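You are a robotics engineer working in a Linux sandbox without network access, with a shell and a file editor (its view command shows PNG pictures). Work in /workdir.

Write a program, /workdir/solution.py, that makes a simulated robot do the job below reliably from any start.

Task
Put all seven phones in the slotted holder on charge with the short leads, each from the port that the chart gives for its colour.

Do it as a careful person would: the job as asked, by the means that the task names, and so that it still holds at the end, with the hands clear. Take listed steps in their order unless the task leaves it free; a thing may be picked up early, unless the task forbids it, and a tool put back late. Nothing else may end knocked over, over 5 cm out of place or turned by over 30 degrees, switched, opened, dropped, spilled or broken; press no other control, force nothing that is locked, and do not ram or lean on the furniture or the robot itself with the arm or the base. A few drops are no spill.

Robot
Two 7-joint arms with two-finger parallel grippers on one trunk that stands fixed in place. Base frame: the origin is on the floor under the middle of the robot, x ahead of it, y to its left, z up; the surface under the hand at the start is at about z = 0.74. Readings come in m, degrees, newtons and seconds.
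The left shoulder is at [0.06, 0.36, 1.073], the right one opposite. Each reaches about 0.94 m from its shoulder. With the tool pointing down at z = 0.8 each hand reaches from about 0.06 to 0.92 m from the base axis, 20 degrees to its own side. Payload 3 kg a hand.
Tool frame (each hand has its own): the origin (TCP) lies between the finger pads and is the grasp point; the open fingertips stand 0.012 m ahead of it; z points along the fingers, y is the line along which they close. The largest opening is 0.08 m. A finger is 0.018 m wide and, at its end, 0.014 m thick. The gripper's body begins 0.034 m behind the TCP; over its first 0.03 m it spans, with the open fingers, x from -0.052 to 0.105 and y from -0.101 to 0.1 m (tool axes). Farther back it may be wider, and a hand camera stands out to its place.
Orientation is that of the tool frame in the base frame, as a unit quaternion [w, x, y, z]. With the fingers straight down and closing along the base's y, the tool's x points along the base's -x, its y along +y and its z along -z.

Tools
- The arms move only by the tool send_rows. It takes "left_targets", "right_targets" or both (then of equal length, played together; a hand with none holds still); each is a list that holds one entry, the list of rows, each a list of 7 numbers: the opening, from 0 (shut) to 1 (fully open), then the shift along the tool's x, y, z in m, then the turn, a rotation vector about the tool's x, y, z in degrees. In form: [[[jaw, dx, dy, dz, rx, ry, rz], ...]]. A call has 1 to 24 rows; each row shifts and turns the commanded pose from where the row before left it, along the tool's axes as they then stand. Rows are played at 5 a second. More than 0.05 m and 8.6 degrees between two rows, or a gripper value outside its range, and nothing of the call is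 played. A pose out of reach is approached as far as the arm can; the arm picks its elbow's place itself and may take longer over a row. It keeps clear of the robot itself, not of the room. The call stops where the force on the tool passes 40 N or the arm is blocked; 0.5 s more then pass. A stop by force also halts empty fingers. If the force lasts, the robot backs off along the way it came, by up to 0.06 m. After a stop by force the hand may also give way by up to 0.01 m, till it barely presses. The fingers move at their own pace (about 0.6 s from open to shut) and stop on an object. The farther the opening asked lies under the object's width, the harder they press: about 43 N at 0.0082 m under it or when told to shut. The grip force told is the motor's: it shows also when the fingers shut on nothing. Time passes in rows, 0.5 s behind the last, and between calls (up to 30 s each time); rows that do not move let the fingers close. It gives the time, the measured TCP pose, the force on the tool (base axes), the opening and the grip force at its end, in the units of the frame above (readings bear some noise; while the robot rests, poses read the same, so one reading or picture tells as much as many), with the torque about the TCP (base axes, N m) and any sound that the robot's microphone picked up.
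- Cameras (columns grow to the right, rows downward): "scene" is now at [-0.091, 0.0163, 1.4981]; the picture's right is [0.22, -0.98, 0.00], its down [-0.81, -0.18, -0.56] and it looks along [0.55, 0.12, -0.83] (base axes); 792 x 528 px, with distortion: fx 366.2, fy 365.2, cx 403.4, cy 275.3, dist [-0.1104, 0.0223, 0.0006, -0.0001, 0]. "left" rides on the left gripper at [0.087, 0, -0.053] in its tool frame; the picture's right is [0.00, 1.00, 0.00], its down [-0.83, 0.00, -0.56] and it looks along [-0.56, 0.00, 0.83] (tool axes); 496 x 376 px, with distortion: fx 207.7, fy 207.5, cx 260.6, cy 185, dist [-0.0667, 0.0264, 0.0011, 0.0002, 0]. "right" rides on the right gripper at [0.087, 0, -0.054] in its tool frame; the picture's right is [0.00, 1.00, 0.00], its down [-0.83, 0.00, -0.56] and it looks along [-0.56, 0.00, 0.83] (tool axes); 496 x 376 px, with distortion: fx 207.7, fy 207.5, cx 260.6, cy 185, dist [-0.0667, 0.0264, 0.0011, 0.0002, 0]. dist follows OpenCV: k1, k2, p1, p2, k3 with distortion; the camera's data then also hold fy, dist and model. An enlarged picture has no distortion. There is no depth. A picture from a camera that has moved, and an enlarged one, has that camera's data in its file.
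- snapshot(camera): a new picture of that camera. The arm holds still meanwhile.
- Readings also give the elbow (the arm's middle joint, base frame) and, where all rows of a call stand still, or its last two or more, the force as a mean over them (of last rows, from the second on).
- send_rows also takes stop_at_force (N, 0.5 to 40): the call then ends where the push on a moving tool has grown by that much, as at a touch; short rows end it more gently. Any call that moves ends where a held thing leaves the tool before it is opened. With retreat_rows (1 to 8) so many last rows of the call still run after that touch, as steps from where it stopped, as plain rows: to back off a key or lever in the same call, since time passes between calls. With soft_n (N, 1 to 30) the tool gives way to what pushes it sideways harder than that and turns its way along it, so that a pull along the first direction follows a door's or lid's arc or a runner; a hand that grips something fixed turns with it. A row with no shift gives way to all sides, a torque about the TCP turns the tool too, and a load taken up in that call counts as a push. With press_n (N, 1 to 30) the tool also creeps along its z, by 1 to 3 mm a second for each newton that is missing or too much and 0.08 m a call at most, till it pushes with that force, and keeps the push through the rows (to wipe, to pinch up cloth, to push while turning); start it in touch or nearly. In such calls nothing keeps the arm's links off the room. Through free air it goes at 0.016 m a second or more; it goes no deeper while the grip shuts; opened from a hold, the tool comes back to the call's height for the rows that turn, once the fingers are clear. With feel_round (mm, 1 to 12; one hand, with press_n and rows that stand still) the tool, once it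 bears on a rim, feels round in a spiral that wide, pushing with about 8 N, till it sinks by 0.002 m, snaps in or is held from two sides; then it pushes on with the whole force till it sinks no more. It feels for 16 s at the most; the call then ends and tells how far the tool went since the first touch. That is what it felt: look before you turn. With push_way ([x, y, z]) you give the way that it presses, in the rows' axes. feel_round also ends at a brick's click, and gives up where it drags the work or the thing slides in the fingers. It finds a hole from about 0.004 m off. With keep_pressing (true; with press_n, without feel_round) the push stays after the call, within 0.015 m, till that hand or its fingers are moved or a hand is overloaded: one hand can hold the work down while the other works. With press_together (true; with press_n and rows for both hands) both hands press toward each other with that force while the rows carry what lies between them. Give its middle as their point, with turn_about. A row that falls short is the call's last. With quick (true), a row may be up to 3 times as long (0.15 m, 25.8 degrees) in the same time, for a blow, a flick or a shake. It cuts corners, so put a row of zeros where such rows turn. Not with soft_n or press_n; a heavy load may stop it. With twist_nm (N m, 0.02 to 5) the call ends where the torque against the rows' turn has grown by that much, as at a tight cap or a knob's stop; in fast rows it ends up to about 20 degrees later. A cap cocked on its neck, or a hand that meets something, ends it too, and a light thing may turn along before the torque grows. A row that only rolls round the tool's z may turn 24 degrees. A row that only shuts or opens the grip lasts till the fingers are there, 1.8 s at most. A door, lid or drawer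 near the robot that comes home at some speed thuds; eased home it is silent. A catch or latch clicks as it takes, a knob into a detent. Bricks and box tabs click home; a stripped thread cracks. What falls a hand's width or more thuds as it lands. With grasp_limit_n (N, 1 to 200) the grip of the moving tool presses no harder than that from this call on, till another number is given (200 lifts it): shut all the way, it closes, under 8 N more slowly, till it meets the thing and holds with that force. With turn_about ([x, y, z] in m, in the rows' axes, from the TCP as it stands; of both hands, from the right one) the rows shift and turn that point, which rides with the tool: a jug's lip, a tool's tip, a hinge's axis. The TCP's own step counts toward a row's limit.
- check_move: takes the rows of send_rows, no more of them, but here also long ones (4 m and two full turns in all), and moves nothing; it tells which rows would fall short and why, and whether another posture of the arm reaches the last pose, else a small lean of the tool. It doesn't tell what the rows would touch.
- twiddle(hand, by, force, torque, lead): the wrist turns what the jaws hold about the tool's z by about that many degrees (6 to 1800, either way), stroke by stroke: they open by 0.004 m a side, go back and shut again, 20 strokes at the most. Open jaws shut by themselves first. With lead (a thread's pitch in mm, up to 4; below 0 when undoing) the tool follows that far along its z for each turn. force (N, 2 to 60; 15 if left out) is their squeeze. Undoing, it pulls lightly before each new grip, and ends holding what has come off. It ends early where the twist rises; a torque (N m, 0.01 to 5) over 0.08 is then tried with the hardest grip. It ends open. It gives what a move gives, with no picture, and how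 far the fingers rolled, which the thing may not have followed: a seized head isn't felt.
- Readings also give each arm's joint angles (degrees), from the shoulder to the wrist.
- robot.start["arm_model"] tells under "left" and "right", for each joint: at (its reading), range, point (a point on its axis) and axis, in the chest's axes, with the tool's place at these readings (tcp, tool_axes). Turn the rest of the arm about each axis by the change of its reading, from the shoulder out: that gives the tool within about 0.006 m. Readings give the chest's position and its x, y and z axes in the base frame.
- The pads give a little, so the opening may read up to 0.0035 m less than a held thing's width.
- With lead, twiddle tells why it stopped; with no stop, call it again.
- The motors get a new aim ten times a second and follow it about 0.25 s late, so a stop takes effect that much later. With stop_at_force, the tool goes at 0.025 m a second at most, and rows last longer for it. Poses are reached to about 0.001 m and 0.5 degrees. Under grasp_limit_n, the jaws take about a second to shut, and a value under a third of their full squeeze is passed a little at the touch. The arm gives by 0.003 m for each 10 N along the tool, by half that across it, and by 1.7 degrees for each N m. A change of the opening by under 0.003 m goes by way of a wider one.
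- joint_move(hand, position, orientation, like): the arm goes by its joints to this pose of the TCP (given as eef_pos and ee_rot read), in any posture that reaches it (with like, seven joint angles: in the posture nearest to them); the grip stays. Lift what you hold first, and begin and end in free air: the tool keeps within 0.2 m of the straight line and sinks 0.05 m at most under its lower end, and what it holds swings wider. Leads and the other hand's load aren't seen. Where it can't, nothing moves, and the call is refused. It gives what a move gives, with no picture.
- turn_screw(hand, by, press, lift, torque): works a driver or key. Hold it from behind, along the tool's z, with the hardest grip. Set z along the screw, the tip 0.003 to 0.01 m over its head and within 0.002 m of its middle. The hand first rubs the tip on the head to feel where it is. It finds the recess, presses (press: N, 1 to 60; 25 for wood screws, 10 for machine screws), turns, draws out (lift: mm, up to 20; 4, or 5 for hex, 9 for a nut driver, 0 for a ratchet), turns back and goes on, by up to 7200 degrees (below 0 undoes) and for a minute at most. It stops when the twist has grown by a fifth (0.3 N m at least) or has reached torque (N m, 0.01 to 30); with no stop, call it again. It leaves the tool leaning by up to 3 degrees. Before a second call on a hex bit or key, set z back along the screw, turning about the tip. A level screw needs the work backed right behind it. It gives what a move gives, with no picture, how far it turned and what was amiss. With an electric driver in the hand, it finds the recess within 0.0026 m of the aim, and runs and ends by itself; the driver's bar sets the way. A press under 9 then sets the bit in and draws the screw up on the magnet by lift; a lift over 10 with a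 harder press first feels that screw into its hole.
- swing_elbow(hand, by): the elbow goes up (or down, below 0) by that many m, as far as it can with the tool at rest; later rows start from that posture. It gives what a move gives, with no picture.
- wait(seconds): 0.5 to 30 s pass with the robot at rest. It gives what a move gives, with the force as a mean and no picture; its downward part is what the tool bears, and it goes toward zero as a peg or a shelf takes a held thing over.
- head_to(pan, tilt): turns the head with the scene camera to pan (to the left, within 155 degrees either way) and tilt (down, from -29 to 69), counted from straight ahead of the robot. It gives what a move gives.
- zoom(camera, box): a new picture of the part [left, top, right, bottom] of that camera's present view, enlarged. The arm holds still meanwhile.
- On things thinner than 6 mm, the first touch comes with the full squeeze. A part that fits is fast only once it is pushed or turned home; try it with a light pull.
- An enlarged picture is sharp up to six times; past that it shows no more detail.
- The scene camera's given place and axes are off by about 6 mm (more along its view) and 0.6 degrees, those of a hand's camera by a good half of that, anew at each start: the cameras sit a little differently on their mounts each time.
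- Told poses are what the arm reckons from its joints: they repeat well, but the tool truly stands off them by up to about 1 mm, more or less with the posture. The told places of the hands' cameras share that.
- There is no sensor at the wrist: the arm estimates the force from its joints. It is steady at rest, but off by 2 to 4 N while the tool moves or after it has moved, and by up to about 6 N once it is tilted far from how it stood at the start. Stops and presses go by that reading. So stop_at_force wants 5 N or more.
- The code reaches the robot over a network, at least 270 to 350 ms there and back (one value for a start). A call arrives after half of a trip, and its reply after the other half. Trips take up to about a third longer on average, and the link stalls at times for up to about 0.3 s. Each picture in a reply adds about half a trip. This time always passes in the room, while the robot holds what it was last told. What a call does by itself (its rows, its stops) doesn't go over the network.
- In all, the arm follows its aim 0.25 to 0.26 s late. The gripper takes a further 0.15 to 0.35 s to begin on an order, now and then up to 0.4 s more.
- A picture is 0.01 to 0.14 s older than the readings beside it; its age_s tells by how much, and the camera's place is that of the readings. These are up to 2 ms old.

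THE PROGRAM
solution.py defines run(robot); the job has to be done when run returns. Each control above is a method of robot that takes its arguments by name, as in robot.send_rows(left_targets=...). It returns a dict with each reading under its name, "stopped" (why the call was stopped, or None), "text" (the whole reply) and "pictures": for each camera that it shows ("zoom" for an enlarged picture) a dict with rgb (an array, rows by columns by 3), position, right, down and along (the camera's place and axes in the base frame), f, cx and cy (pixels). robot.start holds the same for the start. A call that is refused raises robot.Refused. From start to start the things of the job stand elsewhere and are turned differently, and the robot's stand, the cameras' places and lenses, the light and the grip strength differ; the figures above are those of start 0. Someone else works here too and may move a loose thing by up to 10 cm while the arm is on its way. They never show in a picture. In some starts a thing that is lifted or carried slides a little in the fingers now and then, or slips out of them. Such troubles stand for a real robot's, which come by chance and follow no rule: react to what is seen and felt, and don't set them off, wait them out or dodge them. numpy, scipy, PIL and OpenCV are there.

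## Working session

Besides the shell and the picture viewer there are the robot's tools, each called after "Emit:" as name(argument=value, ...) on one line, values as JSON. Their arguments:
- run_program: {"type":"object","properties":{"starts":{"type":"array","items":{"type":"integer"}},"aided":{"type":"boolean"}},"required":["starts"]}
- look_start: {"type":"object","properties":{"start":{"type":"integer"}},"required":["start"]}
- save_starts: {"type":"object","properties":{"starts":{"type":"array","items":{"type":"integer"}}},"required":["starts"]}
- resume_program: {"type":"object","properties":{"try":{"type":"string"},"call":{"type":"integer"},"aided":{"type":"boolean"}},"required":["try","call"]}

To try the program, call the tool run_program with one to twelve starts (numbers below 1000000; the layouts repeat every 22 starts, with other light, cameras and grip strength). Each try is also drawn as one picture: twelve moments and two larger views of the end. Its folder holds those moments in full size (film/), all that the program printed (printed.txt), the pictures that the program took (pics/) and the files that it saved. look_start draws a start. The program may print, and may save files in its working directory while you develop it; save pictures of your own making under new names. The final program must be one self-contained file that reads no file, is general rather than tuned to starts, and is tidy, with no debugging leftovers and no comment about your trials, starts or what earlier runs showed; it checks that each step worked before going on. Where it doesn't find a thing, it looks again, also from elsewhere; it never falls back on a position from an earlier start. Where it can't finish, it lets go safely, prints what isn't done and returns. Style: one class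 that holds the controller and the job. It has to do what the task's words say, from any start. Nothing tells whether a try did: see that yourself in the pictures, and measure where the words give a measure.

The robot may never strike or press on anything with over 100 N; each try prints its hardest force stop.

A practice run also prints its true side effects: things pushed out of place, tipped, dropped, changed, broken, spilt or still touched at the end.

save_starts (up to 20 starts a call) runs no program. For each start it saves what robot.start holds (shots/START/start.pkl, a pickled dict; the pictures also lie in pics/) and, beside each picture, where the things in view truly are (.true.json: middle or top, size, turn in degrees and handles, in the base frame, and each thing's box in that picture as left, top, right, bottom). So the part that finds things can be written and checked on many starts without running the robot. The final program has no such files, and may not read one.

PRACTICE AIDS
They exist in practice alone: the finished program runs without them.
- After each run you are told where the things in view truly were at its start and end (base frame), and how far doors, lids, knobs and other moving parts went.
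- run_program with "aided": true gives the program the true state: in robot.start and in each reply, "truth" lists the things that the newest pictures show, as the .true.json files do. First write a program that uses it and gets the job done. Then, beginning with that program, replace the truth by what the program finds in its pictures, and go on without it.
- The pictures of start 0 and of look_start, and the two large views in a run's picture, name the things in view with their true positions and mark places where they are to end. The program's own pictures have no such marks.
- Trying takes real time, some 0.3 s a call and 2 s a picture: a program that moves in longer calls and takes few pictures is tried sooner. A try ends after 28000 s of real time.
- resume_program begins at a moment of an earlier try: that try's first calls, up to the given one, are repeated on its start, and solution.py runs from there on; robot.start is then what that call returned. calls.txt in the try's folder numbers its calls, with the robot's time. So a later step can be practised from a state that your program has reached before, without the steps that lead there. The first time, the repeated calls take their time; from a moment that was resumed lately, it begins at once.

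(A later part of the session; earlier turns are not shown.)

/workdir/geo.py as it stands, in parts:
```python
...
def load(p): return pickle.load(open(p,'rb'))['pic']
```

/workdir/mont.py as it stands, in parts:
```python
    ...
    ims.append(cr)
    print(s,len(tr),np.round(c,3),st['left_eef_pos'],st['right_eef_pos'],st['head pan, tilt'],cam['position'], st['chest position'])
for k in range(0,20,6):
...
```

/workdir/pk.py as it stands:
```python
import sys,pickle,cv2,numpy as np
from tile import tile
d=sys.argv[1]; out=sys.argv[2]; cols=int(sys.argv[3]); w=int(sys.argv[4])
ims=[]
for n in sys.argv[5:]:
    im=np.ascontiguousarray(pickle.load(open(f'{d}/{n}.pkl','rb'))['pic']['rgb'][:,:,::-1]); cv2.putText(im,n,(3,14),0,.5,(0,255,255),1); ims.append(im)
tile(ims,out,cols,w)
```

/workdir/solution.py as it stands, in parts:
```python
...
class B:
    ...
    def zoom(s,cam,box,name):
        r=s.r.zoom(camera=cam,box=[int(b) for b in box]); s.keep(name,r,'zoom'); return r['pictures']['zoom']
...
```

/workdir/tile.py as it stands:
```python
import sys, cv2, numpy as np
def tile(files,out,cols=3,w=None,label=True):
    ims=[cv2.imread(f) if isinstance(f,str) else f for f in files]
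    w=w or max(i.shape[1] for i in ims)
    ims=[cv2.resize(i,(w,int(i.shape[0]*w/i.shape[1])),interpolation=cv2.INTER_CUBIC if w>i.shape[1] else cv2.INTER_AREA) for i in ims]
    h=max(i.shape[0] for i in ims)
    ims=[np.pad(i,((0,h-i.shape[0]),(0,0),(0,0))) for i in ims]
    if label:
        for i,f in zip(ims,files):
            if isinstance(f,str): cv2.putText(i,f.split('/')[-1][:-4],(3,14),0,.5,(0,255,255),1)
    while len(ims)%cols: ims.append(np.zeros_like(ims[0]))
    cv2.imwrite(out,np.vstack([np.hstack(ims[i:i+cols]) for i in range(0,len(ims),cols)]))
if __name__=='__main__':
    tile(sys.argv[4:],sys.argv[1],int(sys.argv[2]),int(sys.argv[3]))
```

```bash
cd /workdir && for f in 000_left 000_scene 007_zoom 010_zoom 039_zoom; do cat runs/008_start0/pics/$f.json; echo; done; python3 -c "
import pickle
for s in (0,1,2,3):
    st=pickle.load(open(f'shots/{s}/start.pkl','rb'))
    for c in ('left','right','scene'): print({k:(v if k!='rgb' else v.shape) for k,v in st['pictures'][c].items() if k in('rgb','f','fy','cx','cy','dist')})
d=pickle.load(open('runs/008_start0/0wg0.pkl','rb')); print(d.keys()); print(d['text'][:1500])
"; python3 -c "import cv2,scipy,numpy;print(cv2.__version__,scipy.__version__,numpy.__version__)"; pip list 2>/dev/null | head -40
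```

```text
{"position": [0.4438, 0.3299, 1.0712], "right": [0.0012, 1.0, -0.0008], "down": [0.8268, -0.0006, 0.5625], "along": [0.5625, -0.0013, -0.8268], "f": 207.7, "cx": 260.6, "cy": 185.0, "fy": 207.5, "dist": [-0.0667, 0.0264, 0.0011, 0.0002, 0], "model": "radial", "age_s": 0.035}
{"position": [-0.091, 0.0163, 1.4981], "right": [0.2185, -0.9758, 0.0], "down": [-0.8052, -0.1803, -0.5649], "along": [0.5512, 0.1235, -0.8252], "f": 366.2, "cx": 403.4, "cy": 275.3, "fy": 365.2, "dist": [-0.1104, 0.0223, 0.0006, -0.0001, 0], "model": "radial", "age_s": 0.043}
{"position": [0.3473, 0.3174, 0.8065], "right": [1.0, -0.003, 0.0003], "down": [-0.0024, -0.7149, 0.6993], "along": [-0.0019, -0.6993, -0.7149], "f": 506.3, "cx": 236.8, "cy": 36.9, "age_s": 0.037}
{"position": [0.3468, 0.3173, 0.7915], "right": [1.0, -0.0025, -0.0001], "down": [-0.0018, -0.7148, 0.6994], "along": [-0.0018, -0.6994, -0.7148], "f": 629.4, "cx": 234.1, "cy": -45.5, "age_s": 0.037}
{"position": [-0.091, 0.0163, 1.4981], "right": [0.2181, -0.9759, 0.0], "down": [-0.8053, -0.18, -0.5649], "along": [0.5513, 0.1232, -0.8252], "f": 862.3, "cx": 291.7, "cy": 387.4, "age_s": 0.044}
{'f': 207.7, 'cx': 260.6, 'cy': 185.0, 'fy': 207.5, 'dist': array([-0.0667,  0.0264,  0.0011,  0.0002,  0.    ]), 'rgb': (376, 496, 3)}
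{'f': 207.7, 'cx': 260.6, 'cy': 185.0, 'fy': 207.5, 'dist': array([-0.0667,  0.0264,  0.0011,  0.0002,  0.    ]), 'rgb': (376, 496, 3)}
{'f': 366.2, 'cx': 403.4, 'cy': 275.3, 'fy': 365.2, 'dist': array([-1.104e-01,  2.230e-02,  6.000e-04, -1.000e-04,  0.000e+00]), 'rgb': (528, 792, 3)}
{'f': 207.7, 'cx': 260.6, 'cy': 185.0, 'fy': 207.5, 'dist': array([-0.0667,  0.0264,  0.0011,  0.0002,  0.    ]), 'rgb': (376, 496, 3)}
{'f': 207.7, 'cx': 260.6, 'cy': 185.0, 'fy': 207.5, 'dist': array([-0.0667,  0.0264,  0.0011,  0.0002,  0.    ]), 'rgb': (376, 496, 3)}
{'f': 409.1, 'cx': 403.4, 'cy': 275.3, 'fy': 408.0, 'dist': array([-1.104e-01,  2.230e-02,  6.000e-04, -1.000e-04,  0.000e+00]), 'rgb': (528, 792, 3)}
{'f': 207.7, 'cx': 260.6, 'cy': 185.0, 'fy': 207.5, 'dist': array([-0.0667,  0.0264,  0.0011,  0.0002,  0.    ]), 'rgb': (376, 496, 3)}
{'f': 207.7, 'cx': 260.6, 'cy': 185.0, 'fy': 207.5, 'dist': array([-0.0667,  0.0264,  0.0011,  0.0002,  0.    ]), 'rgb': (376, 496, 3)}
{'f': 401.0, 'cx': 403.4, 'cy': 275.3, 'fy': 400.0, 'dist': array([-1.104e-01,  2.230e-02,  6.000e-04, -1.000e-04,  0.000e+00]), 'rgb': (528, 792, 3)}
{'f': 207.7, 'cx': 260.6, 'cy': 185.0, 'fy': 207.5, 'dist': array([-0.0667,  0.0264,  0.0011,  0.0002,  0.    ]), 'rgb': (376, 496, 3)}
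{'f': 207.7, 'cx': 260.6, 'cy': 185.0, 'fy': 207.5, 'dist': array([-0.0667,  0.0264,  0.0011,  0.0002,  0.    ]), 'rgb': (376, 496, 3)}
{'f': 420.9, 'cx': 403.4, 'cy': 275.3, 'fy': 419.8, 'dist': array([-1.104e-01,  2.230e-02,  6.000e-04, -1.000e-04,  0.000e+00]), 'rgb': (528, 792, 3)}
dict_keys(['stopped', 'text', '2.44 times; it has an f, cx and cy of its own', 'truth', 'pic'])
2.44 times; it has an f, cx and cy of its own
4.12.0 1.16.1 2.3.5
```

```bash
cd /workdir && sed -n '/^def run/,$p' runs/004_start0/solution.py | head -40; python3 pk.py runs/004_start0 viz/a.png 3 496 ba0 ba1 ba2 ba3 ba4 ba5 ba6 ba7 ba8
```

```text
def run(robot):
    b=B(robot)
    b.go('right',[0.45,-0.35,1.1],DOWN)
    C=np.array([0.60,0.064,0.84])
    n=0
    for h,views in (('left',[(0,25,0),(25,20,0),(-25,20,0),(0,10,50),(0,10,-50),(0,45,0)]),('right',[(0,25,0),(20,20,40),(-25,20,-40)])):
        for side,back,yaw in views:
            Q=rot(X,side)@rot(Y,-back)@rot(Z,yaw)
            al=Q@-Z; ri=Q@Y
            p,R=campose(C-al*0.26,al,ri)
            b.go(h,p,R)
            robot.wait(seconds=0.5); b.st=robot.wait(seconds=0.5)
            zoomat(b,h,C,1.6,f'ba{n}'); n+=1
        if h=='left':
            b.go(h,[0.45,0.24,1.0],DOWN)
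            p,R=campose([0.347,0.21,0.90],-Z,Y); b.go(h,p,R); zoomat(b,h,[0.347,0.21,0.744],5,'wide_top')
            b.go(h,[0.40,0.21,0.78],DOWN); zoomat(b,h,[0.433,0.272,0.744],5,'wide_obl')
            b.go(h,[0.45,0.45,1.1],DOWN)
            b.zoom(h,[130,220,260,320],'fingerL'); b.zoom(h,[290,220,420,320],'fingerR')
        else:
            b.go(h,[0.45,-0.2,1.0],DOWN)
            p,R=campose([0.363,-0.16,0.90],-Z,Y); b.go(h,p,R); zoomat(b,h,[0.363,-0.16,0.744],5,'slim_top')
    b.jaw['right']=0.1
    b.go('right',[0.45,-0.05,1.0],DOWN)
    zoomat(b,'scene',[0.45,-0.05,1.06],3,'handA')
    b.zoom('right',[200,220,330,320],'fingersShut')
    b.go('right',[0.45,-0.05,1.0],rot(Z,90)@DOWN)
    zoomat(b,'scene',[0.45,-0.05,1.06],3,'handB')
    b.go('right',[0.45,-0.05,1.0],rot(Y,-45)@rot(Z,90)@DOWN)
    zoomat(b,'scene',[0.42,-0.05,1.03],3,'handC')
    b.go('right',[0.45,-0.05,1.0],rot(Y,45)@rot(Z,90)@DOWN)
    zoomat(b,'scene',[0.48,-0.05,1.03],3,'handD')
    b.go('right',[0.45,-0.05,1.0],rot(Y,45)@DOWN)
    zoomat(b,'scene',[0.48,-0.05,1.03],3,'handE')
```

View /workdir/viz/a.png

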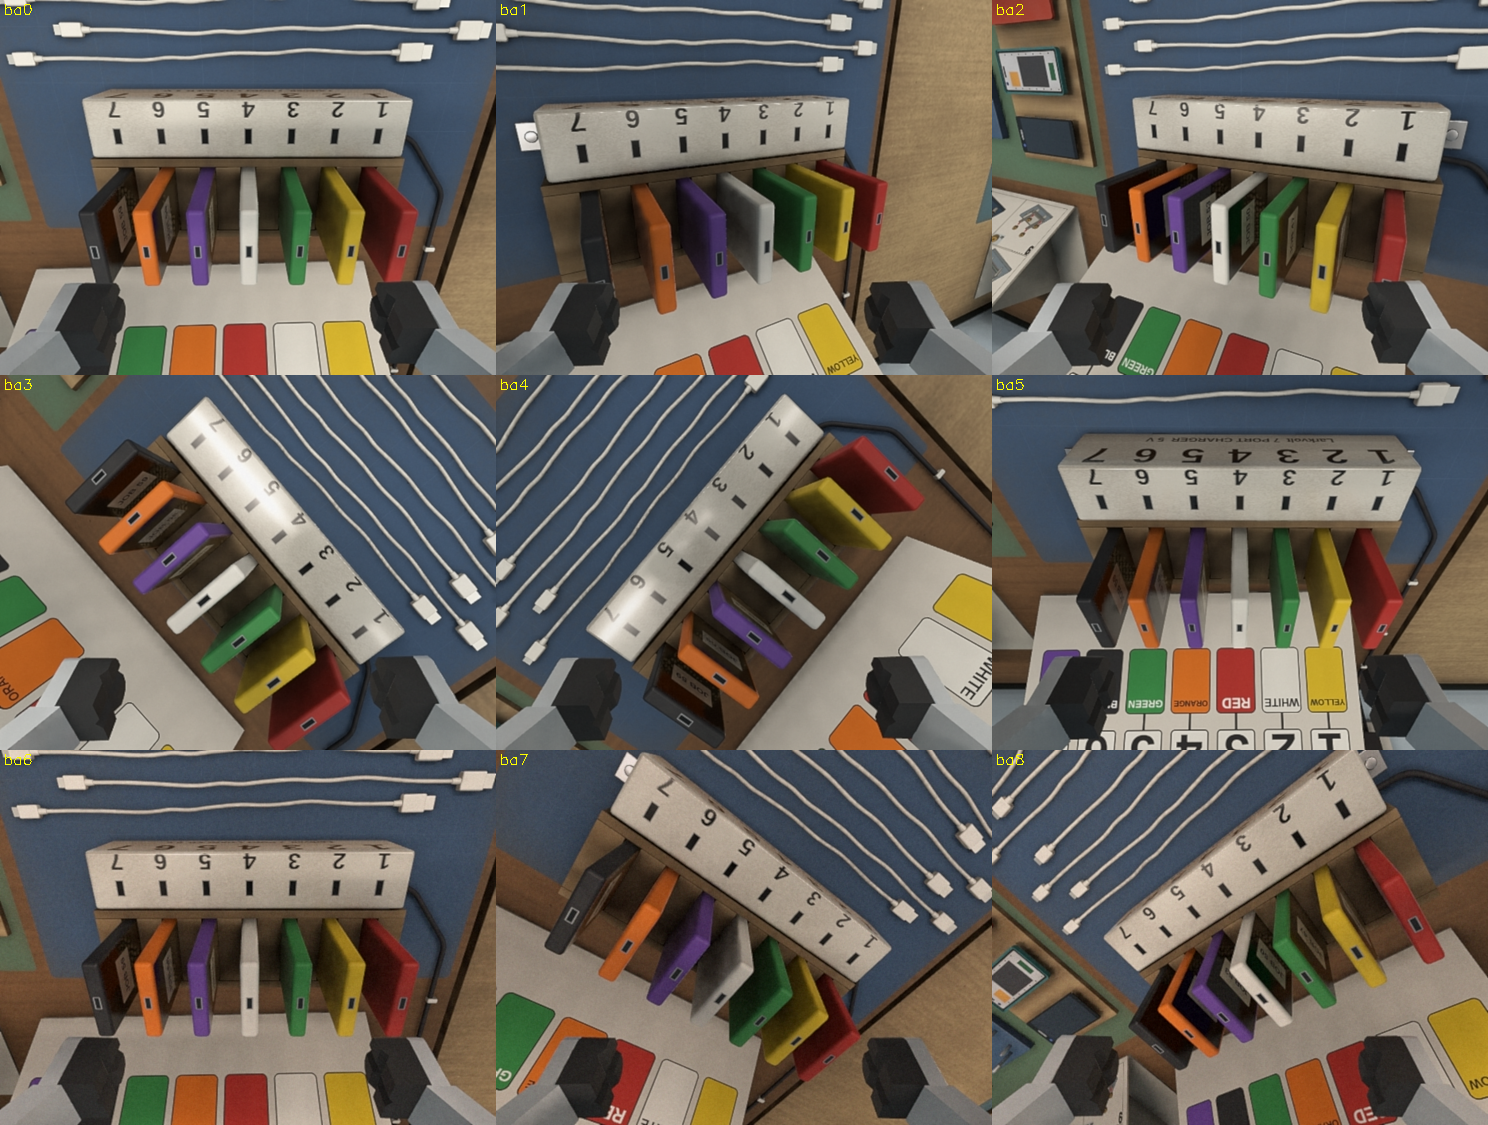

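```bash
mkdir -p /workdir/src && cd /workdir && cat > src/a_head.py <<'E'
"""Puts the seven phones on charge, lead by lead.

The plugs lie flat but go in upright, so one hand picks a plug from above and
passes it to the other, which holds it from behind and pushes it home.
Lengths are in metres, angles in degrees, poses are 4 x 4 matrices.
A plug's frame lies at its shoulder: z to the tip, x across its width.
The station's frame lies at the middle port: x to the phones, y to port 1.
"""
import cv2
import numpy as np
from scipy.optimize import least_squares, linear_sum_assignment
from scipy.spatial.transform import Rotation

X, Y, Z = np.eye(3)
HANDS = ("left", "right")
SIDE = {"left": 1, "right": -1}
OTHER = {"left": "right", "right": "left"}
DOWN = np.diag([-1.0, 1.0, -1.0])
FULL_OPENING = 0.08
POSTURE = np.array([15.0, 10.0, 5.0, 130.0, 0.0, 50.0, 0.0])

COUNT = 7
PITCH = 0.0385
SOCKET_ROW = np.array([0.0668, 0.0, 0.0792])
MAT_LEVEL = -0.0616
PORT_HALF = (0.0062, 0.0025)
SOCKET_HALF = (0.0043, 0.0015)
COLOURS = {
    "red": (190, 45, 40), "orange": (225, 120, 35), "yellow": (225, 195, 45),
    "green": (55, 145, 70), "purple": (110, 60, 170), "white": (225, 225, 220),
    "black": (40, 40, 42),
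}


def pose(position=(0, 0, 0), axes=np.eye(3)):
    matrix = np.eye(4)
    matrix[:3, :3], matrix[:3, 3] = axes, position
    return matrix


def inverse(matrix):
    return pose(-matrix[:3, :3].T @ matrix[:3, 3], matrix[:3, :3].T)


def unit(vector):
    return np.asarray(vector, float) / np.linalg.norm(vector)


def turn(axis, degrees):
    return Rotation.from_rotvec(unit(axis) * np.radians(degrees)).as_matrix()


def axes_of(z, y):
    """Right-handed axes with the given z, and y as near to the given one as can be."""
    z = unit(z)
    y = unit(y - z * np.dot(y, z))
    return np.stack([np.cross(y, z), y, z], axis=1)


def shifted(matrix, shift):
    return pose(shift) @ matrix


def nudge(change):
    """The pose of a shift and a rotation vector (radians), given as six numbers."""
    return pose(change[:3], cv2.Rodrigues(np.asarray(change[3:], float))[0])


def carry(matrix, points):
    return np.asarray(points, float) @ matrix[:3, :3].T + matrix[:3, 3]


def rotation_between(a, b):
    return Rotation.from_matrix(a[:3, :3].T @ b[:3, :3]).as_rotvec()


def gap(a, b):
    """Distance and angle between two poses."""
    return np.linalg.norm(a[:3, 3] - b[:3, 3]), np.degrees(np.linalg.norm(rotation_between(a, b)))


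def between(a, b, share):
    axes = a[:3, :3] @ cv2.Rodrigues(rotation_between(a, b) * share)[0]
    return pose(a[:3, 3] + (b[:3, 3] - a[:3, 3]) * share, axes)


def steps_between(a, b, step, swing):
    distance, angle = gap(a, b)
    return max(1, int(np.ceil(max(distance / step, angle / swing))))


def camera_pose(picture):
    return pose(picture["position"], axes_of(picture["along"], np.asarray(picture["down"])))


def project(view, points):
    local = carry(inverse(view["pose"]), points)
    return local[..., :2] / np.maximum(local[..., 2:], 1e-3) * view["f"] + view["centre"]


def rays(view, pixels):
    flat = (np.asarray(pixels, float) - view["centre"]) / view["f"]
    return np.concatenate([flat, np.ones_like(flat[..., :1])], axis=-1) @ view["pose"][:3, :3].T


def sample(image, pixels, outside=None):
    """The image's values at a grid of pixel positions."""
    pixels = np.asarray(pixels, np.float32)
    border = cv2.BORDER_REPLICATE if outside is None else cv2.BORDER_CONSTANT
    return cv2.remap(image, pixels[..., 0], pixels[..., 1], cv2.INTER_LINEAR,
                     borderMode=border, borderValue=outside or 0)


def grid(plane, xs, ys):
    """Points of a plane: rows along its x, columns along its y."""
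    xs, ys = np.meshgrid(xs, ys, indexing="ij")
    return carry(plane, np.stack([xs, ys, np.zeros_like(xs)], axis=-1))


def span(half, step):
    count = int(round(half / step))
    return np.arange(-count, count + 1) * step


def peak(scores):
    """Row and column of the highest score, to a fraction of a cell."""
    row, column = np.unravel_index(scores.argmax(), scores.shape)

    def fraction(line, at):
        if not 0 < at < len(line) - 1:
            return at
        before, top, after = line[at - 1:at + 2]
        return at + 0.5 * (before - after) / min(before - 2 * top + after, -1e-9)
    return np.array([fraction(scores[:, column], row), fraction(scores[row], column)])


def slot_match(patch, half, step, rim):
    """How well a dark slot with a lighter rim fits at each cell of a rectified patch."""
    inside = [np.clip((size - abs(span(size + rim, step))) / (2 * step) + 0.5, 0, 1) for size in half]
    template = (1 - np.outer(*inside)).astype(np.float32)
    margins = [(size // 2, size // 2) for size in template.shape]
    return cv2.matchTemplate(np.pad(patch, margins, "edge"), template, cv2.TM_CCOEFF_NORMED)


def colour_costs(colours):
    """Unlikeness of RGB samples to each named colour, whatever the brightness."""
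    def features(rgb):
        rgb = np.log(np.asarray(rgb, float) + 12)
        level = rgb.mean(axis=-1, keepdims=True)
        return np.concatenate([rgb - level, 0.6 * level], axis=-1)
    seen, known = features(colours), features(list(COLOURS.values()))
    seen = seen - seen.mean(axis=0) + known.mean(axis=0)
    return np.linalg.norm(seen[:, None] - known[None], axis=2)


def name_colours(colours):
    """One name each for seven RGB samples, and the worst unlikeness."""
    costs = colour_costs(colours)
    rows, columns = linear_sum_assignment(costs)
    return [list(COLOURS)[column] for column in columns], costs[rows, columns].max()

E
cat > src/c_robot.py <<'E'

class Charging:
    """The controller and the job. A step that fails raises RuntimeError and is tried anew."""

    def __init__(self, robot):
        self.robot = robot
        self.state = robot.start
        self.aim = {hand: self.tool(hand) for hand in HANDS}
        self.opening = {hand: self.state[hand + "_width"] for hand in HANDS}
        self.lens = dict(robot.start["pictures"])
        self.mount = {hand: inverse(self.tool(hand)) @ camera_pose(self.lens[hand]) for hand in HANDS}
        self.correction = {camera: np.zeros(6) for camera in self.lens}
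        chest = pose(self.state["chest position"], np.array(self.state["chest axes"]).T)
        self.arm = {hand: self.arm_model(robot.start["arm_model"][hand], chest) for hand in HANDS}
        self.station = None
        self.sockets = None

    # Arm kinematics

    @staticmethod
    def arm_model(model, chest):
        axes = np.array(model["tool_axes"])
        return {
            "at": np.radians(model["at"]),
            "range": np.radians(model["range"]),
            "points": carry(chest, model["point"]),
            "axes": np.array([chest[:3, :3] @ unit(axis) for axis in model["axis"]]),
            "tool": chest @ pose(model["tcp"], axes_of(axes[2], axes[1])),
        }

    def forward(self, hand, joints):
        """Tool pose, joint places and Jacobian at these joint angles (radians)."""
        arm = self.arm[hand]
        spin, shift, points, axes = np.eye(3), np.zeros(3), [], []
        for point, axis, angle in zip(arm["points"], arm["axes"], joints - arm["at"]):
            points.append(spin @ point + shift)
            axes.append(spin @ axis)
            spin = spin @ cv2.Rodrigues(axis * angle)[0]
            shift = points[-1] - spin @ point
        tool = pose(shift, spin) @ arm["tool"]
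        points, axes = np.array(points), np.array(axes)
        return tool, points, np.vstack([np.cross(axes, tool[:3, 3] - points).T, axes.T])

    def solve(self, hand, goal, joints, rounds):
        """Joint angles near the given ones for a pose, the error left, and the joint places."""
        for _ in range(rounds):
            tool, points, jacobian = self.forward(hand, joints)
            error = np.r_[goal[:3, 3] - tool[:3, 3], tool[:3, :3] @ rotation_between(tool, goal)]
            if abs(error).max() < 1e-3:
                break
            change = jacobian.T @ np.linalg.solve(jacobian @ jacobian.T + 2e-4 * np.eye(6), error)
            joints = np.clip(joints + change * min(1, 0.3 / abs(change).max()), *self.arm[hand]["range"].T)
        return joints, abs(error).max(), points

    def strain(self, hand, joints, path):
        """How awkward a path is from these joint angles: 0 is easy, over 1 cannot be done."""
        low, high = self.arm[hand]["range"].T
        here, worst = self.forward(hand, joints)[0], 0.0
        for goal in path:
            count = steps_between(here, goal, 0.05, 10)
            for step in range(1, count + 1):
                before = joints
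                joints, error, points = self.solve(hand, between(here, goal, step / count), joints, 8)
                if error > 0.004:
                    return 2.0
                margin = np.degrees(np.minimum(joints - low, high - joints)) * [1, 1, 1, 3, 1, 1, 1]
                stretch = np.linalg.norm(points[4] - points[0])
                worst = max(worst, 1 - margin.min() / 45, (stretch - 0.72) / 0.085,
                            np.degrees(abs(joints - before).max()) / 60, (1.25 - points[3, 2]) / 0.25)
            here = goal
        return worst

    def posture_for(self, hand, path):
        """The least strain on a path, and the joint angles to begin it with."""
        best = (2.0, None)
        heading = np.degrees(np.arctan2(-SIDE[hand] * path[0][1, 0], -path[0][0, 0]))
        heading = (heading + 250) % 360 - 250
        for swivel in (0, 25, -25, 50):
            seed = POSTURE + [swivel, 0, -swivel, 0, swivel / 2, 0, heading + 20]
            joints, error, _ = self.solve(hand, path[0], np.radians(seed), 40)
            if error < 0.002:
                strain = self.strain(hand, joints, path) + abs(swivel) / 500
                if strain < best[0]:
                    best = (strain, joints)
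            if best[0] < 0.35:
                break
        return best

    # Motion

    def tool(self, hand):
        w, x, y, z = self.state[hand + "_ee_rot"]
        return pose(self.state[hand + "_eef_pos"], Rotation.from_quat([x, y, z, w]).as_matrix())

    def joints(self, hand):
        return np.radians(self.state[hand + "_joint angles"])

    def width(self, hand):
        return self.state[hand + "_width"]

    def row(self, hand, a, b):
        shift = (inverse(a) @ b)[:3, 3]
        numbers = [min(1.0, self.opening[hand] / FULL_OPENING), *shift, *np.degrees(rotation_between(a, b))]
        return [float(number) for number in numbers]

    def send(self, rows, **options):
        """Plays rows; tells whether all were played in full."""
        try:
            self.state = self.robot.send_rows(**{hand + "_targets": [rows[hand]] for hand in rows}, **options)
        except self.robot.Refused as refusal:
            raise RuntimeError(f"a move was refused: {refusal}")
        return not self.state["stopped"] and "as far as the arm can" not in self.state["text"]

    def travel(self, paths, step=0.045, swing=8.0, **options):
        """Takes hands along their lists of poses, together; tells whether they got there."""
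        tracks = {hand: [self.aim[hand]] for hand in paths}
        for stage in range(max(map(len, paths.values()))):
            legs = {hand: (tracks[hand][-1], path[min(stage, len(path) - 1)]) for hand, path in paths.items()}
            count = max(steps_between(a, b, step, swing) for a, b in legs.values())
            for hand, (a, b) in legs.items():
                tracks[hand] += [between(a, b, (index + 1) / count) for index in range(count)]
        rows = {hand: [self.row(hand, a, b) for a, b in zip(track, track[1:])] for hand, track in tracks.items()}
        arrived = all(self.send({hand: rows[hand][first:first + 24] for hand in rows}, **options)
                      for first in range(0, max(map(len, rows.values())), 24))
        for hand, track in tracks.items():
            distance, angle = gap(track[-1], self.tool(hand))
            self.aim[hand] = track[-1] if arrived and distance < 0.002 and angle < 1.5 else self.tool(hand)
        return arrived

    def go(self, hand, *path, **options):
        self.go_both({hand: path}, **options)

    def go_both(self, paths, **options):
        if not self.travel(paths, **options):
            raise RuntimeError(f"a move ended early: {self.state['stopped'] or 'out of reach'}")

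    def jump(self, hand, goal, joints):
        """Takes an empty hand through free air to a pose, in a chosen posture."""
        x, y, z, w = Rotation.from_matrix(goal[:3, :3]).as_quat()
        try:
            self.state = self.robot.joint_move(
                hand=hand, position=goal[:3, 3].tolist(), orientation=[float(v) for v in (w, x, y, z)],
                like=np.degrees(joints).tolist())
        except self.robot.Refused as refusal:
            raise RuntimeError(f"a move was refused: {refusal}")
        self.aim[hand] = self.tool(hand) if self.state["stopped"] else goal
        if self.state["stopped"]:
            raise RuntimeError(f"a move ended early: {self.state['stopped']}")

    def grip(self, hand, opening):
        self.opening[hand] = opening
        self.send({hand: [self.row(hand, pose(), pose())]})

    def rest_pose(self, hand):
        return pose([0.42, 0.43 * SIDE[hand], 1.08], DOWN)

    def rest(self, hand):
        goal = self.rest_pose(hand)
        if gap(goal, self.tool(hand))[0] > 0.01:
            self.jump(hand, goal, self.posture_for(hand, [goal])[1])

    # Pictures

    def mounted(self, camera):
        """Where a camera is now, as the robot tells it."""
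        return camera_pose(self.lens[camera]) if camera == "scene" else self.tool(camera) @ self.mount[camera]

    def look(self, camera, points, margin=0.0):
        """An enlarged picture that holds these points and a margin round them."""
        lens = self.lens[camera]
        size = np.array(lens["rgb"].shape[1::-1], float)
        local = carry(inverse(self.mounted(camera) @ nudge(self.correction[camera])), np.atleast_2d(points))
        depth = np.maximum(local[:, 2:], 0.02)
        flat = np.clip(local[:, :2] / depth, -1.5, 1.5)
        radius = (flat ** 2).sum(axis=1, keepdims=True)
        k1, k2 = lens.get("dist", (0, 0))[:2]
        pixels = flat * (1 + k1 * radius + k2 * radius ** 2) * lens["f"] + [lens["cx"], lens["cy"]]
        low = (pixels - margin / depth * lens["f"]).min(axis=0)
        high = (pixels + margin / depth * lens["f"]).max(axis=0)
        half = size / 2 * np.clip(((high - low) / size).max(), 1 / 6, 1)
        middle = np.clip((low + high) / 2, half, size - half)
        box = [int(round(edge)) for edge in (*(middle - half), *(middle + half))]
        picture = self.robot.zoom(camera=camera, box=box)["pictures"]["zoom"]
        return self.corrected({"camera": camera, "told": camera_pose(picture), "rgb": picture["rgb"],
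                               "f": picture["f"], "centre": np.array([picture["cx"], picture["cy"]])})

    def corrected(self, view, correction=None):
        correction = self.correction[view["camera"]] if correction is None else correction
        return dict(view, pose=view["told"] @ nudge(correction))

    def viewpoint(self, hand, target, axes, distance):
        """The tool pose that gives its camera these axes and puts the target straight ahead."""
        return pose(target - axes[:, 2] * distance, axes) @ inverse(self.mount[hand])

    def turn_head(self, pan, tilt):
        self.state = self.robot.head_to(pan=float(pan), tilt=float(tilt))
        self.lens["scene"] = self.robot.snapshot(camera="scene")["pictures"]["scene"]

E
cat > src/d_station.py <<'E'
    # The station

    def at(self, x, y, z):
        return carry(self.station, [x, y, z])

    def ports(self):
        return carry(self.station, np.outer((COUNT // 2 - np.arange(COUNT)) * PITCH, Y))

    def find_station(self):
        """Finds the row of ports with the row of sockets behind it, from the head."""
        pan, tilt = self.state["head pan, tilt"]
        for head, middle in ((None, 0.0), ((0, 50), 0.0), ((25, 50), 0.3), ((-25, 50), -0.3)):
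            if head:
                self.turn_head(*head)
            plane = pose([0.65, middle, 0.74 - MAT_LEVEL])
            view = self.look("scene", grid(plane, [-0.2, 0.28], [-0.33, 0.33]).reshape(-1, 3))
            score, station = max((self.search_rows(view, plane @ pose(axes=turn(Z, yaw)))
                                  for yaw in range(-20, 21, 2)), key=lambda found: found[0])
            if score > 0.45:
                self.station = station
                self.sockets = self.ports() + station[:3, :3] @ SOCKET_ROW
                return
        raise RuntimeError("the charger was not found")

    @staticmethod
    def search_rows(view, plane, step=0.001):
        grey = np.log(view["rgb"].mean(axis=2, dtype=np.float32) + 10)
        xs, ys = span(0.24, step), span(0.36, step)
        total = 0
        for offset, half, weight in ((np.zeros(3), PORT_HALF, 0.7), (SOCKET_ROW, SOCKET_HALF, 0.3)):
            patch = sample(grey, project(view, grid(plane @ pose(offset), xs, ys)))
            match = cv2.dilate(slot_match(patch, half, step, 0.003), np.ones((3, 3)))
            row = np.array([np.roll(match, round(k * PITCH / step), axis=1) for k in range(-3, 4)])
            total = total + weight * (row.mean(axis=0) + row.min(axis=0)) / 2
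        x, y = peak(total) * step + [xs[0], ys[0]]
        return total.max(), plane @ pose([x, y, 0])

    def slot_scores(self, view, slot, half, reach, step):
        """Match of one slot round its expected place."""
        rgb = view["rgb"].astype(np.float32)
        grey = rgb.mean(axis=2) if half == PORT_HALF else rgb.min(axis=2) + 0.3 * rgb.max(axis=2)
        cells = span(reach + 0.008, step)
        patch = sample(grey, project(view, grid(pose(slot, self.station[:3, :3]), cells, cells)))
        edge = int(round(0.008 / step))
        return slot_match(patch, half, step, 0.001)[edge:-edge, edge:-edge]

    def sight_row(self, view, slots, half, reach, step=0.00025):
        """Pixel positions of a row's slots, by number; the row as a whole is found first."""
        scores = [self.slot_scores(view, slot, half, reach, step) for slot in slots]
        common = peak(cv2.GaussianBlur(sum(cv2.dilate(score, np.ones((9, 9))) for score in scores), (0, 0), 3))
        rows, columns = np.indices(scores[0].shape)
        far = np.hypot(rows - common[0], columns - common[1]) * step > 0.003
        sightings = {}
        for number, (slot, score) in enumerate(zip(slots, scores)):
            score = np.where(far, np.minimum(score, 0.3), score)
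            if score.max() > 0.6:
                shift = (peak(score) - len(score) // 2) * step
                sightings[number] = project(view, slot + self.station[:3, :2] @ shift)
        return sightings

    def calibrate(self):
        """Measures the slots and the cameras' true mounts together, from several views."""
        middle = self.at(*SOCKET_ROW / 2)
        corners = np.vstack([self.ports(), self.sockets])
        views = [self.look("scene", corners, 0.03)]
        for hand in HANDS:
            stands = []
            for side, back, yaw in ((0, 30, 0), (-20, 25, -45), (15, 20, 30)):
                axes = (self.station[:3, :3] @ turn(X, side * SIDE[hand]) @ turn(Y, -back)
                        @ turn(Z, yaw * SIDE[hand]) @ axes_of(-Z, -X))
                stands.append(self.viewpoint(hand, middle, axes @ turn(Z, 180), 0.24))
            self.jump(hand, stands[0], self.posture_for(hand, stands)[1])
            for stand in stands:
                self.opening[hand] = FULL_OPENING
                self.go(hand, stand)
                views.append(self.look(hand, corners, 0.025))
            self.rest(hand)
        for reach in (0.018, 0.005):
            error = self.adjust(views, reach)
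        if error > 0.6:
            raise RuntimeError("the ports and sockets could not be measured")
        return [self.corrected(view) for view in views]

    def adjust(self, views, reach):
        sightings = []
        for index, view in enumerate(map(self.corrected, views)):
            for first, slots, half in ((0, self.ports(), PORT_HALF), (COUNT, self.sockets, SOCKET_HALF)):
                found = self.sight_row(view, slots, half, reach)
                sightings += [(index, first + number, pixel) for number, pixel in found.items()]
        if len(sightings) < 4 * len(views):
            return np.inf
        shots, numbers, pixels = (np.array(column) for column in zip(*sightings))
        cameras, station = list(self.correction), self.station
        ports = carry(inverse(station), self.ports())

        def unpack(values):
            place = station @ nudge([*values[:3], 0, 0, values[3]])
            return place, ports + SOCKET_ROW + values[4:25].reshape(-1, 3), values[25:].reshape(-1, 6)

        def residuals(values):
            place, sockets, corrections = unpack(values)
            points = carry(place, np.vstack([ports, sockets]))
            seen = np.array([project(self.corrected(view, corrections[cameras.index(view["camera"])]), points)
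                             for view in views])
            return np.concatenate([(seen[shots, numbers] - pixels).ravel(), values[4:25] / 0.01,
                                   (corrections / np.repeat([0.012, 0.024], 3)).ravel()])

        fit = least_squares(residuals, np.r_[np.zeros(25), *self.correction.values()],
                            loss="soft_l1", f_scale=0.4, x_scale=0.001)
        self.station, sockets, corrections = unpack(fit.x)
        self.sockets = carry(self.station, sockets)
        self.correction = dict(zip(cameras, corrections))
        return np.median(abs(fit.fun[:2 * len(sightings)]))

    def phone_colours(self, views):
        """The phones' colours from left to right, read on their top ends beside the sockets."""
        along = np.r_[np.linspace(-0.022, -0.009, 6), np.linspace(0.009, 0.022, 6)]
        colours = []
        for socket in self.sockets:
            points = grid(pose(socket, self.station[:3, :3]), along, span(0.002, 0.001))
            samples = [sample(view["rgb"], project(view, points)) for view in views]
            colours.append(np.median(np.reshape(samples, (-1, 3)), axis=0))
        names, worst = name_colours(colours)
        if worst > 0.7:
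            raise RuntimeError("the phones' colours could not be told")
        return names

E
cat > src/z_run.py <<'E'


def run(robot):
    Charging(robot).run()
E
cat > dev_data.py <<'E'

import pickle,time
np.set_printoptions(precision=4,suppress=True,linewidth=200)
def run(robot):
    c=Charging(robot); t0=time.time(); D={}
    for h in HANDS: c.rest(h)
    c.find_station(); print(c.station[:3,3],c.state['t'])
    views=c.calibrate(); print(c.station[:3,3],c.station[1,0],c.correction,c.state['t'],time.time()-t0)
    print(carry(inverse(c.station),c.sockets)*1000)
    print(c.phone_colours(views))
    D['cal']=views
    D['chart']=c.look('scene',[c.at(x,y,z) for x in(.13,.3) for y in(-.25,.25) for z in(0,.28)])
    D['mat']=[c.look('scene',[c.at(x,y*s,MAT_LEVEL) for x in(-.26,-.03) for y in(-.02,.28)]) for s in(1,-1)]
    D['all']=c.look('scene',[c.at(x,y,MAT_LEVEL) for x in(-.26,-.03) for y in(-.28,.28)])
    for h in HANDS:
        s=SIDE[h]; D[h]=[]
        p=c.at(-.14,.19*s,MAT_LEVEL)
        st=[c.viewpoint(h,p,turn(X,a*s)@axes_of(-Z,-Y*s),0.2) for a in (0,-40)]
        c.jump(h,st[0],c.posture_for(h,st)[1])
        for M in st:
            c.go(h,M); D[h].append(c.look(h,p,0.085))
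        c.rest(h)
    D['station']=c.station;D['sockets']=c.sockets;D['corr']=c.correction
    print(c.state['t'],time.time()-t0)
    pickle.dump(D,open('D.pkl','wb'))
E
cat > mk.sh <<'E'
#!/bin/bash
cd /workdir; cat src/*.py > main.py; cat main.py $@ > solution.py; python3 -m py_compile solution.py && wc -l solution.py
E
chmod +x mk.sh; ./mk.sh dev_data.py
cat > t5.py <<'E'
from main import *
import pickle,time
np.set_printoptions(precision=3,suppress=True,linewidth=200)
class R: start=pickle.load(open('shots/0/start.pkl','rb'))
c=Charging(R)
print(c.mount['left']); print(c.forward('left',c.joints('left'))[0],c.tool('left'))
c.station=pose([.567,.065,.8016])
for hand in HANDS:
    stands=[];middle=c.at(*SOCKET_ROW/2)
    for side, back, yaw in ((0, 30, 0), (-20, 25, -45), (15, 20, 30)):
        axes = (turn(X, side * SIDE[hand]) @ turn(Y, -back)@ turn(Z, yaw * SIDE[hand]) @ axes_of(-Z, -X))
        stands.append(c.viewpoint(hand, middle, axes @ turn(Z, 180), 0.24)); print(stands[-1][:3,3],stands[-1][:3,0],stands[-1][:3,2])
    t=time.time();s,q=c.posture_for(hand,stands);print(s,np.degrees(q),time.time()-t)
    s=SIDE[hand];p=c.at(-.14,.19*s,MAT_LEVEL)
    st=[c.viewpoint(hand,p,turn(X,a*s)@axes_of(-Z,-Y*s),0.2) for a in (0,-40)]
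    for M in st: print(M[:3,3],M[:3,0],M[:3,2])
    s,q=c.posture_for(hand,st);print(s,np.degrees(q))
E
python3 t5.py
```

```text
515 solution.py
[[-0.001 -0.827 -0.562  0.087]
 [ 1.    -0.001 -0.001  0.001]
 [ 0.001 -0.562  0.827 -0.053]
 [ 0.     0.     0.     1.   ]]
[[-1.     0.     0.001  0.53 ]
 [ 0.     1.     0.001  0.329]
 [-0.001  0.001 -1.     1.018]
 [ 0.     0.     0.     1.   ]] [[-1.     0.     0.     0.53 ]
 [ 0.     1.     0.     0.329]
 [ 0.     0.    -1.     1.018]
 [ 0.     0.     0.     1.   ]]
[0.563 0.064 0.99 ] [-0.997 -0.001  0.074] [-0.074  0.001 -0.997]
[0.564 0.087 0.989] [-0.768  0.638  0.047] [-0.011  0.061 -0.998]
[0.584 0.046 0.992] [-0.865 -0.474  0.167] [-0.175 -0.027 -0.984]
0.15552886215492387 [ 21.046  12.966   9.315 113.611  -0.056  57.269  30.281] 0.009387731552124023
[0.426 0.213 0.847] [-0.001  0.827  0.562] [ 0.001  0.562 -0.827]
[0.426 0.292 0.849] [-0.001  0.995 -0.101] [ 0.001 -0.101 -0.995]
0.48224988451777284 [ 27.439  10.127   4.06  143.512 -38.052  52.741 -27.873]
[0.563 0.065 0.988] [-0.997 -0.001  0.073] [-0.073  0.003 -0.997]
[0.565 0.043 0.987] [-0.767 -0.64   0.046] [-0.012 -0.057 -0.998]
[0.584 0.084 0.991] [-0.866  0.472  0.166] [-0.173  0.03  -0.985]
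0.14805621983401443 [28.54  25.779 12.828 95.287 -3.055 62.619 41.755] 0.010256528854370117
[ 0.427 -0.084  0.846] [ 0.001 -0.827  0.562] [-0.003 -0.562 -0.827]
[ 0.427 -0.161  0.848] [ 0.001 -0.995 -0.101] [-0.003  0.101 -0.995]
0.396577509366035 [ 35.827  20.67    9.135 126.711 -30.09   62.572 -23.678]
```

```bash
cd /workdir && sed -i 's/@ turn(Z, yaw \* SIDE\[hand\]) @ axes_of(-Z, -X))/@ turn(Z, yaw * SIDE[hand]) @ axes_of(-Z, X))/; s/axes @ turn(Z, 180), 0.24/axes, 0.24/' src/d_station.py && ./mk.sh dev_data.py
```

```text
515 solution.py
```

Emit:
run_program(starts=[0,1,2,12])

```text
start 0: the program ran to its end; ended at 59 s after 36 calls; force stops 0; side effects: none; picture: runs/009_start0/film.png
truly, at the start (base frame, m): short lead middle [0.355, 0.024, 0.742]; wide plug middle [0.347, 0.21, 0.744], turned 91.0 degrees; slim plug middle [0.363, -0.16, 0.743], turned 94.0 degrees; short lead middle [0.384, 0.09, 0.742]; wide plug middle [0.393, 0.276, 0.744], turned 86.0 degrees; slim plug middle [0.376, -0.093, 0.743], turned 88.0 degrees; short lead middle [0.402, 0.028, 0.742]; wide plug middle [0.407, 0.214, 0.744], turned 87.0 degrees; slim plug middle [0.396, -0.156, 0.743], turned 89.0 degrees; short lead middle [0.433, 0.086, 0.742]; wide plug middle [0.433, 0.272, 0.744], turned 88.0 degrees; slim plug middle [0.433, -0.098, 0.743], turned 93.0 degrees; short lead middle [0.458, 0.042, 0.742]; wide plug middle [0.458, 0.228, 0.744], turned 88.0 degrees; slim plug middle [0.458, -0.142, 0.743], turned 93.0 degrees; short lead middle [0.483, 0.086, 0.742]
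truly, at the end (base frame, m): short lead middle [0.355, 0.024, 0.742]; wide plug middle [0.347, 0.21, 0.744], turned 91.0 degrees; slim plug middle [0.363, -0.16, 0.743], turned 94.0 degrees; short lead middle [0.384, 0.09, 0.742]; wide plug middle [0.393, 0.276, 0.744], turned 86.0 degrees; slim plug middle [0.376, -0.093, 0.743], turned 88.0 degrees; short lead middle [0.402, 0.028, 0.742]; wide plug middle [0.407, 0.214, 0.744], turned 87.0 degrees; slim plug middle [0.396, -0.156, 0.743], turned 89.0 degrees; short lead middle [0.433, 0.086, 0.742]; wide plug middle [0.433, 0.272, 0.744], turned 88.0 degrees; slim plug middle [0.433, -0.098, 0.743], turned 93.0 degrees; short lead middle [0.458, 0.042, 0.742]; wide plug middle [0.458, 0.228, 0.744], turned 88.0 degrees; slim plug middle [0.458, -0.142, 0.743], turned 93.0 degrees; short lead middle [0.483, 0.086, 0.742]
[0.5645 0.0688 0.8016] 3.9
[0.5676 0.0652 0.7973] 0.005003641497152788 {'scene': array([ 0.0012,  0.0016, -0.0149, -0.0024,  0.    ,  0.004 ]), 'right': array([ 0.0018, -0.0037,  0.0015, -0.0039, -0.0003, -0.0065]), 'left': array([-0.0013, -0.0007,  0.0022,  0.0013,  0.0115, -0.0022])} 34.6 33.74720025062561
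[[  66.7539  115.582    79.0989]
 [  66.7577   77.1142   79.0975]
 [  66.7954   38.6503   79.0932]
 [  66.7753    0.1464   79.1483]
 [  66.7773  -38.3559   79.2122]
 [  66.7657  -76.8667   79.2233]
 [  66.8201 -115.4048   79.2383]]
['red', 'yellow', 'green', 'white', 'purple', 'orange', 'black']
58.4 65.97727942466736

start 1: the program ran to its end; ended at 65 s after 42 calls; force stops 0; side effects: none; picture: runs/009_start1/film.png
truly, at the start (base frame, m): short lead middle [0.346, 0.062, 0.743]; wide plug middle [0.349, 0.242, 0.744], turned 116.0 degrees; slim plug middle [0.376, -0.117, 0.743], turned -14.0 degrees; short lead middle [0.382, 0.148, 0.743]; wide plug middle [0.371, 0.333, 0.744], turned 99.0 degrees; slim plug middle [0.387, -0.035, 0.743], turned 88.0 degrees; short lead middle [0.366, 0.083, 0.744]; wide plug middle [0.342, 0.256, 0.752], turned 149.0 degrees; slim plug middle [0.336, -0.096, 0.743], turned 50.0 degrees; short lead middle [0.42, 0.138, 0.742]; wide plug middle [0.409, 0.324, 0.744], turned 94.0 degrees; slim plug middle [0.431, -0.045, 0.743], turned 125.0 degrees; short lead middle [0.458, 0.092, 0.742]; wide plug middle [0.458, 0.278, 0.744], turned 88.0 degrees; slim plug middle [0.458, -0.092, 0.743], turned 93.0 degrees; short lead middle [0.501, 0.148, 0.742]
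truly, at the end (base frame, m): short lead middle [0.346, 0.062, 0.743]; wide plug middle [0.349, 0.242, 0.744], turned 116.0 degrees; slim plug middle [0.376, -0.117, 0.743], turned -14.0 degrees; short lead middle [0.382, 0.148, 0.743]; wide plug middle [0.371, 0.333, 0.744], turned 99.0 degrees; slim plug middle [0.387, -0.035, 0.743], turned 88.0 degrees; short lead middle [0.366, 0.083, 0.744]; wide plug middle [0.342, 0.256, 0.752], turned 149.0 degrees; slim plug middle [0.336, -0.096, 0.743], turned 50.0 degrees; short lead middle [0.42, 0.138, 0.742]; wide plug middle [0.409, 0.324, 0.744], turned 94.0 degrees; slim plug middle [0.431, -0.045, 0.743], turned 125.0 degrees; short lead middle [0.458, 0.092, 0.742]; wide plug middle [0.458, 0.278, 0.744], turned 88.0 degrees; slim plug middle [0.458, -0.092, 0.743], turned 93.0 degrees; short lead middle [0.501, 0.148, 0.742]
[0.5612 0.1086 0.8016] 10.9
[0.567  0.1149 0.7975] 0.00017709186915188386 {'scene': array([-0.0038,  0.0001, -0.023 ,  0.0022, -0.007 ,  0.0007]), 'right': array([ 0.003 , -0.003 ,  0.0051, -0.0011,  0.0079,  0.0016]), 'left': array([-0.0022, -0.0008,  0.0015,  0.0021, -0.0022,  0.0033])} 41.5 54.457587003707886
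[[  66.8547  115.4908   79.033 ]
 [  66.8154   76.9919   79.0812]
 [  66.8138   38.5249   79.1282]
 [  66.8363    0.0642   79.0797]
 [  66.8883  -38.4201   79.0706]
 [  66.9659  -76.9226   78.9804]
 [  66.9721 -115.4327   79.0014]]
['red', 'yellow', 'green', 'white', 'purple', 'orange', 'black']
64.9 85.93216943740845

start 2: the program crashed; ended at 17 s after 12 calls; force stops 0; side effects: none; picture: runs/009_start2/film.png
truly, at the start (base frame, m): short lead middle [0.353, -0.129, 0.742]; wide plug middle [0.349, 0.057, 0.744], turned 89.0 degrees; slim plug middle [0.357, -0.312, 0.743], turned 92.0 degrees; short lead middle [0.367, -0.068, 0.742]; wide plug middle [0.359, 0.117, 0.744], turned 91.0 degrees; slim plug middle [0.375, -0.252, 0.743], turned 94.0 degrees; short lead middle [0.408, -0.108, 0.742]; wide plug middle [0.408, 0.078, 0.744], turned 88.0 degrees; slim plug middle [0.408, -0.292, 0.743], turned 93.0 degrees; short lead middle [0.433, -0.064, 0.742]; wide plug middle [0.433, 0.122, 0.744], turned 88.0 degrees; slim plug middle [0.433, -0.248, 0.743], turned 93.0 degrees; short lead middle [0.461, -0.123, 0.742]; wide plug middle [0.459, 0.063, 0.744], turned 89.0 degrees; slim plug middle [0.464, -0.306, 0.743], turned 92.0 degrees; short lead middle [0.48, -0.057, 0.742]
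truly, at the end (base frame, m): short lead middle [0.353, -0.129, 0.742]; wide plug middle [0.349, 0.057, 0.744], turned 89.0 degrees; slim plug middle [0.357, -0.312, 0.743], turned 92.0 degrees; short lead middle [0.367, -0.068, 0.742]; wide plug middle [0.359, 0.117, 0.744], turned 91.0 degrees; slim plug middle [0.375, -0.252, 0.743], turned 94.0 degrees; short lead middle [0.408, -0.108, 0.742]; wide plug middle [0.408, 0.078, 0.744], turned 88.0 degrees; slim plug middle [0.408, -0.292, 0.743], turned 93.0 degrees; short lead middle [0.433, -0.064, 0.742]; wide plug middle [0.433, 0.122, 0.744], turned 88.0 degrees; slim plug middle [0.433, -0.248, 0.743], turned 93.0 degrees; short lead middle [0.461, -0.123, 0.742]; wide plug middle [0.459, 0.063, 0.744], turned 89.0 degrees; slim plug middle [0.464, -0.306, 0.743], turned 92.0 degrees; short lead middle [0.48, -0.057, 0.742]
Traceback (most recent call last):
  File "solution.py", line 497, in run
    c.find_station(); print(c.station[:3,3],c.state['t'])
    ~~~~~~~~~~~~~~^^
  File "solution.py", line 382, in find_station
    raise RuntimeError("the charger was not found")
RuntimeError: the charger was not found

start 12: the program crashed; ended at 20 s after 12 calls; force stops 0; side effects: none; picture: runs/009_start12/film.png
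truly, at the start (base frame, m): short lead middle [0.507, -0.003, 0.742]; wide plug middle [0.507, 0.183, 0.744], turned 88.0 degrees; slim plug middle [0.507, -0.187, 0.743], turned 91.0 degrees; short lead middle [0.533, 0.036, 0.742]; wide plug middle [0.533, 0.222, 0.744], turned 88.0 degrees; slim plug middle [0.533, -0.148, 0.743], turned 93.0 degrees; short lead middle [0.55, -0.016, 0.742]; wide plug middle [0.552, 0.17, 0.744], turned 88.0 degrees; slim plug middle [0.549, -0.2, 0.743], turned 91.0 degrees; short lead middle [0.583, 0.036, 0.742]; wide plug middle [0.583, 0.222, 0.744], turned 88.0 degrees; slim plug middle [0.583, -0.148, 0.743], turned 93.0 degrees; short lead middle [0.6, -0.02, 0.742]; wide plug middle [0.609, 0.165, 0.744], turned 85.0 degrees; slim plug middle [0.591, -0.204, 0.743], turned 88.0 degrees; short lead middle [0.672, 0.05, 0.742]
truly, at the end (base frame, m): short lead middle [0.507, -0.003, 0.742]; wide plug middle [0.507, 0.183, 0.744], turned 88.0 degrees; slim plug middle [0.507, -0.187, 0.743], turned 91.0 degrees; short lead middle [0.533, 0.036, 0.742]; wide plug middle [0.533, 0.222, 0.744], turned 88.0 degrees; slim plug middle [0.533, -0.148, 0.743], turned 93.0 degrees; short lead middle [0.55, -0.016, 0.742]; wide plug middle [0.552, 0.17, 0.744], turned 88.0 degrees; slim plug middle [0.549, -0.2, 0.743], turned 91.0 degrees; short lead middle [0.583, 0.036, 0.742]; wide plug middle [0.583, 0.222, 0.744], turned 88.0 degrees; slim plug middle [0.583, -0.148, 0.743], turned 93.0 degrees; short lead middle [0.6, -0.02, 0.742]; wide plug middle [0.609, 0.165, 0.744], turned 85.0 degrees; slim plug middle [0.591, -0.204, 0.743], turned 88.0 degrees; short lead middle [0.672, 0.05, 0.742]
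[0.7127 0.0295 0.8016] 3.2
AttributeError: 'NoneType' object has no attribute 'degrees'

The above exception was the direct cause of the following exception:

Traceback (most recent call last):
  File "solution.py", line 498, in run
    views=c.calibrate(); print(c.station[:3,3],c.station[1,0],c.correction,c.state['t'],time.time()-t0)
  File "solution.py", line 431, in calibrate
    self.jump(hand, stands[0], self.posture_for(hand, stands)[1])
    ~~~~~~~~~^^^^^^^^^^^^^^^^^^^^^^^^^^^^^^^^^^^^^^^^^^^^^^^^^^^^
  File "solution.py", line 304, in jump
    like=np.degrees(joints).tolist())
         ~~~~~~~~~~^^^^^^^^
TypeError: loop of ufunc does not support argument 0 of type NoneType which has no callable degrees method
```

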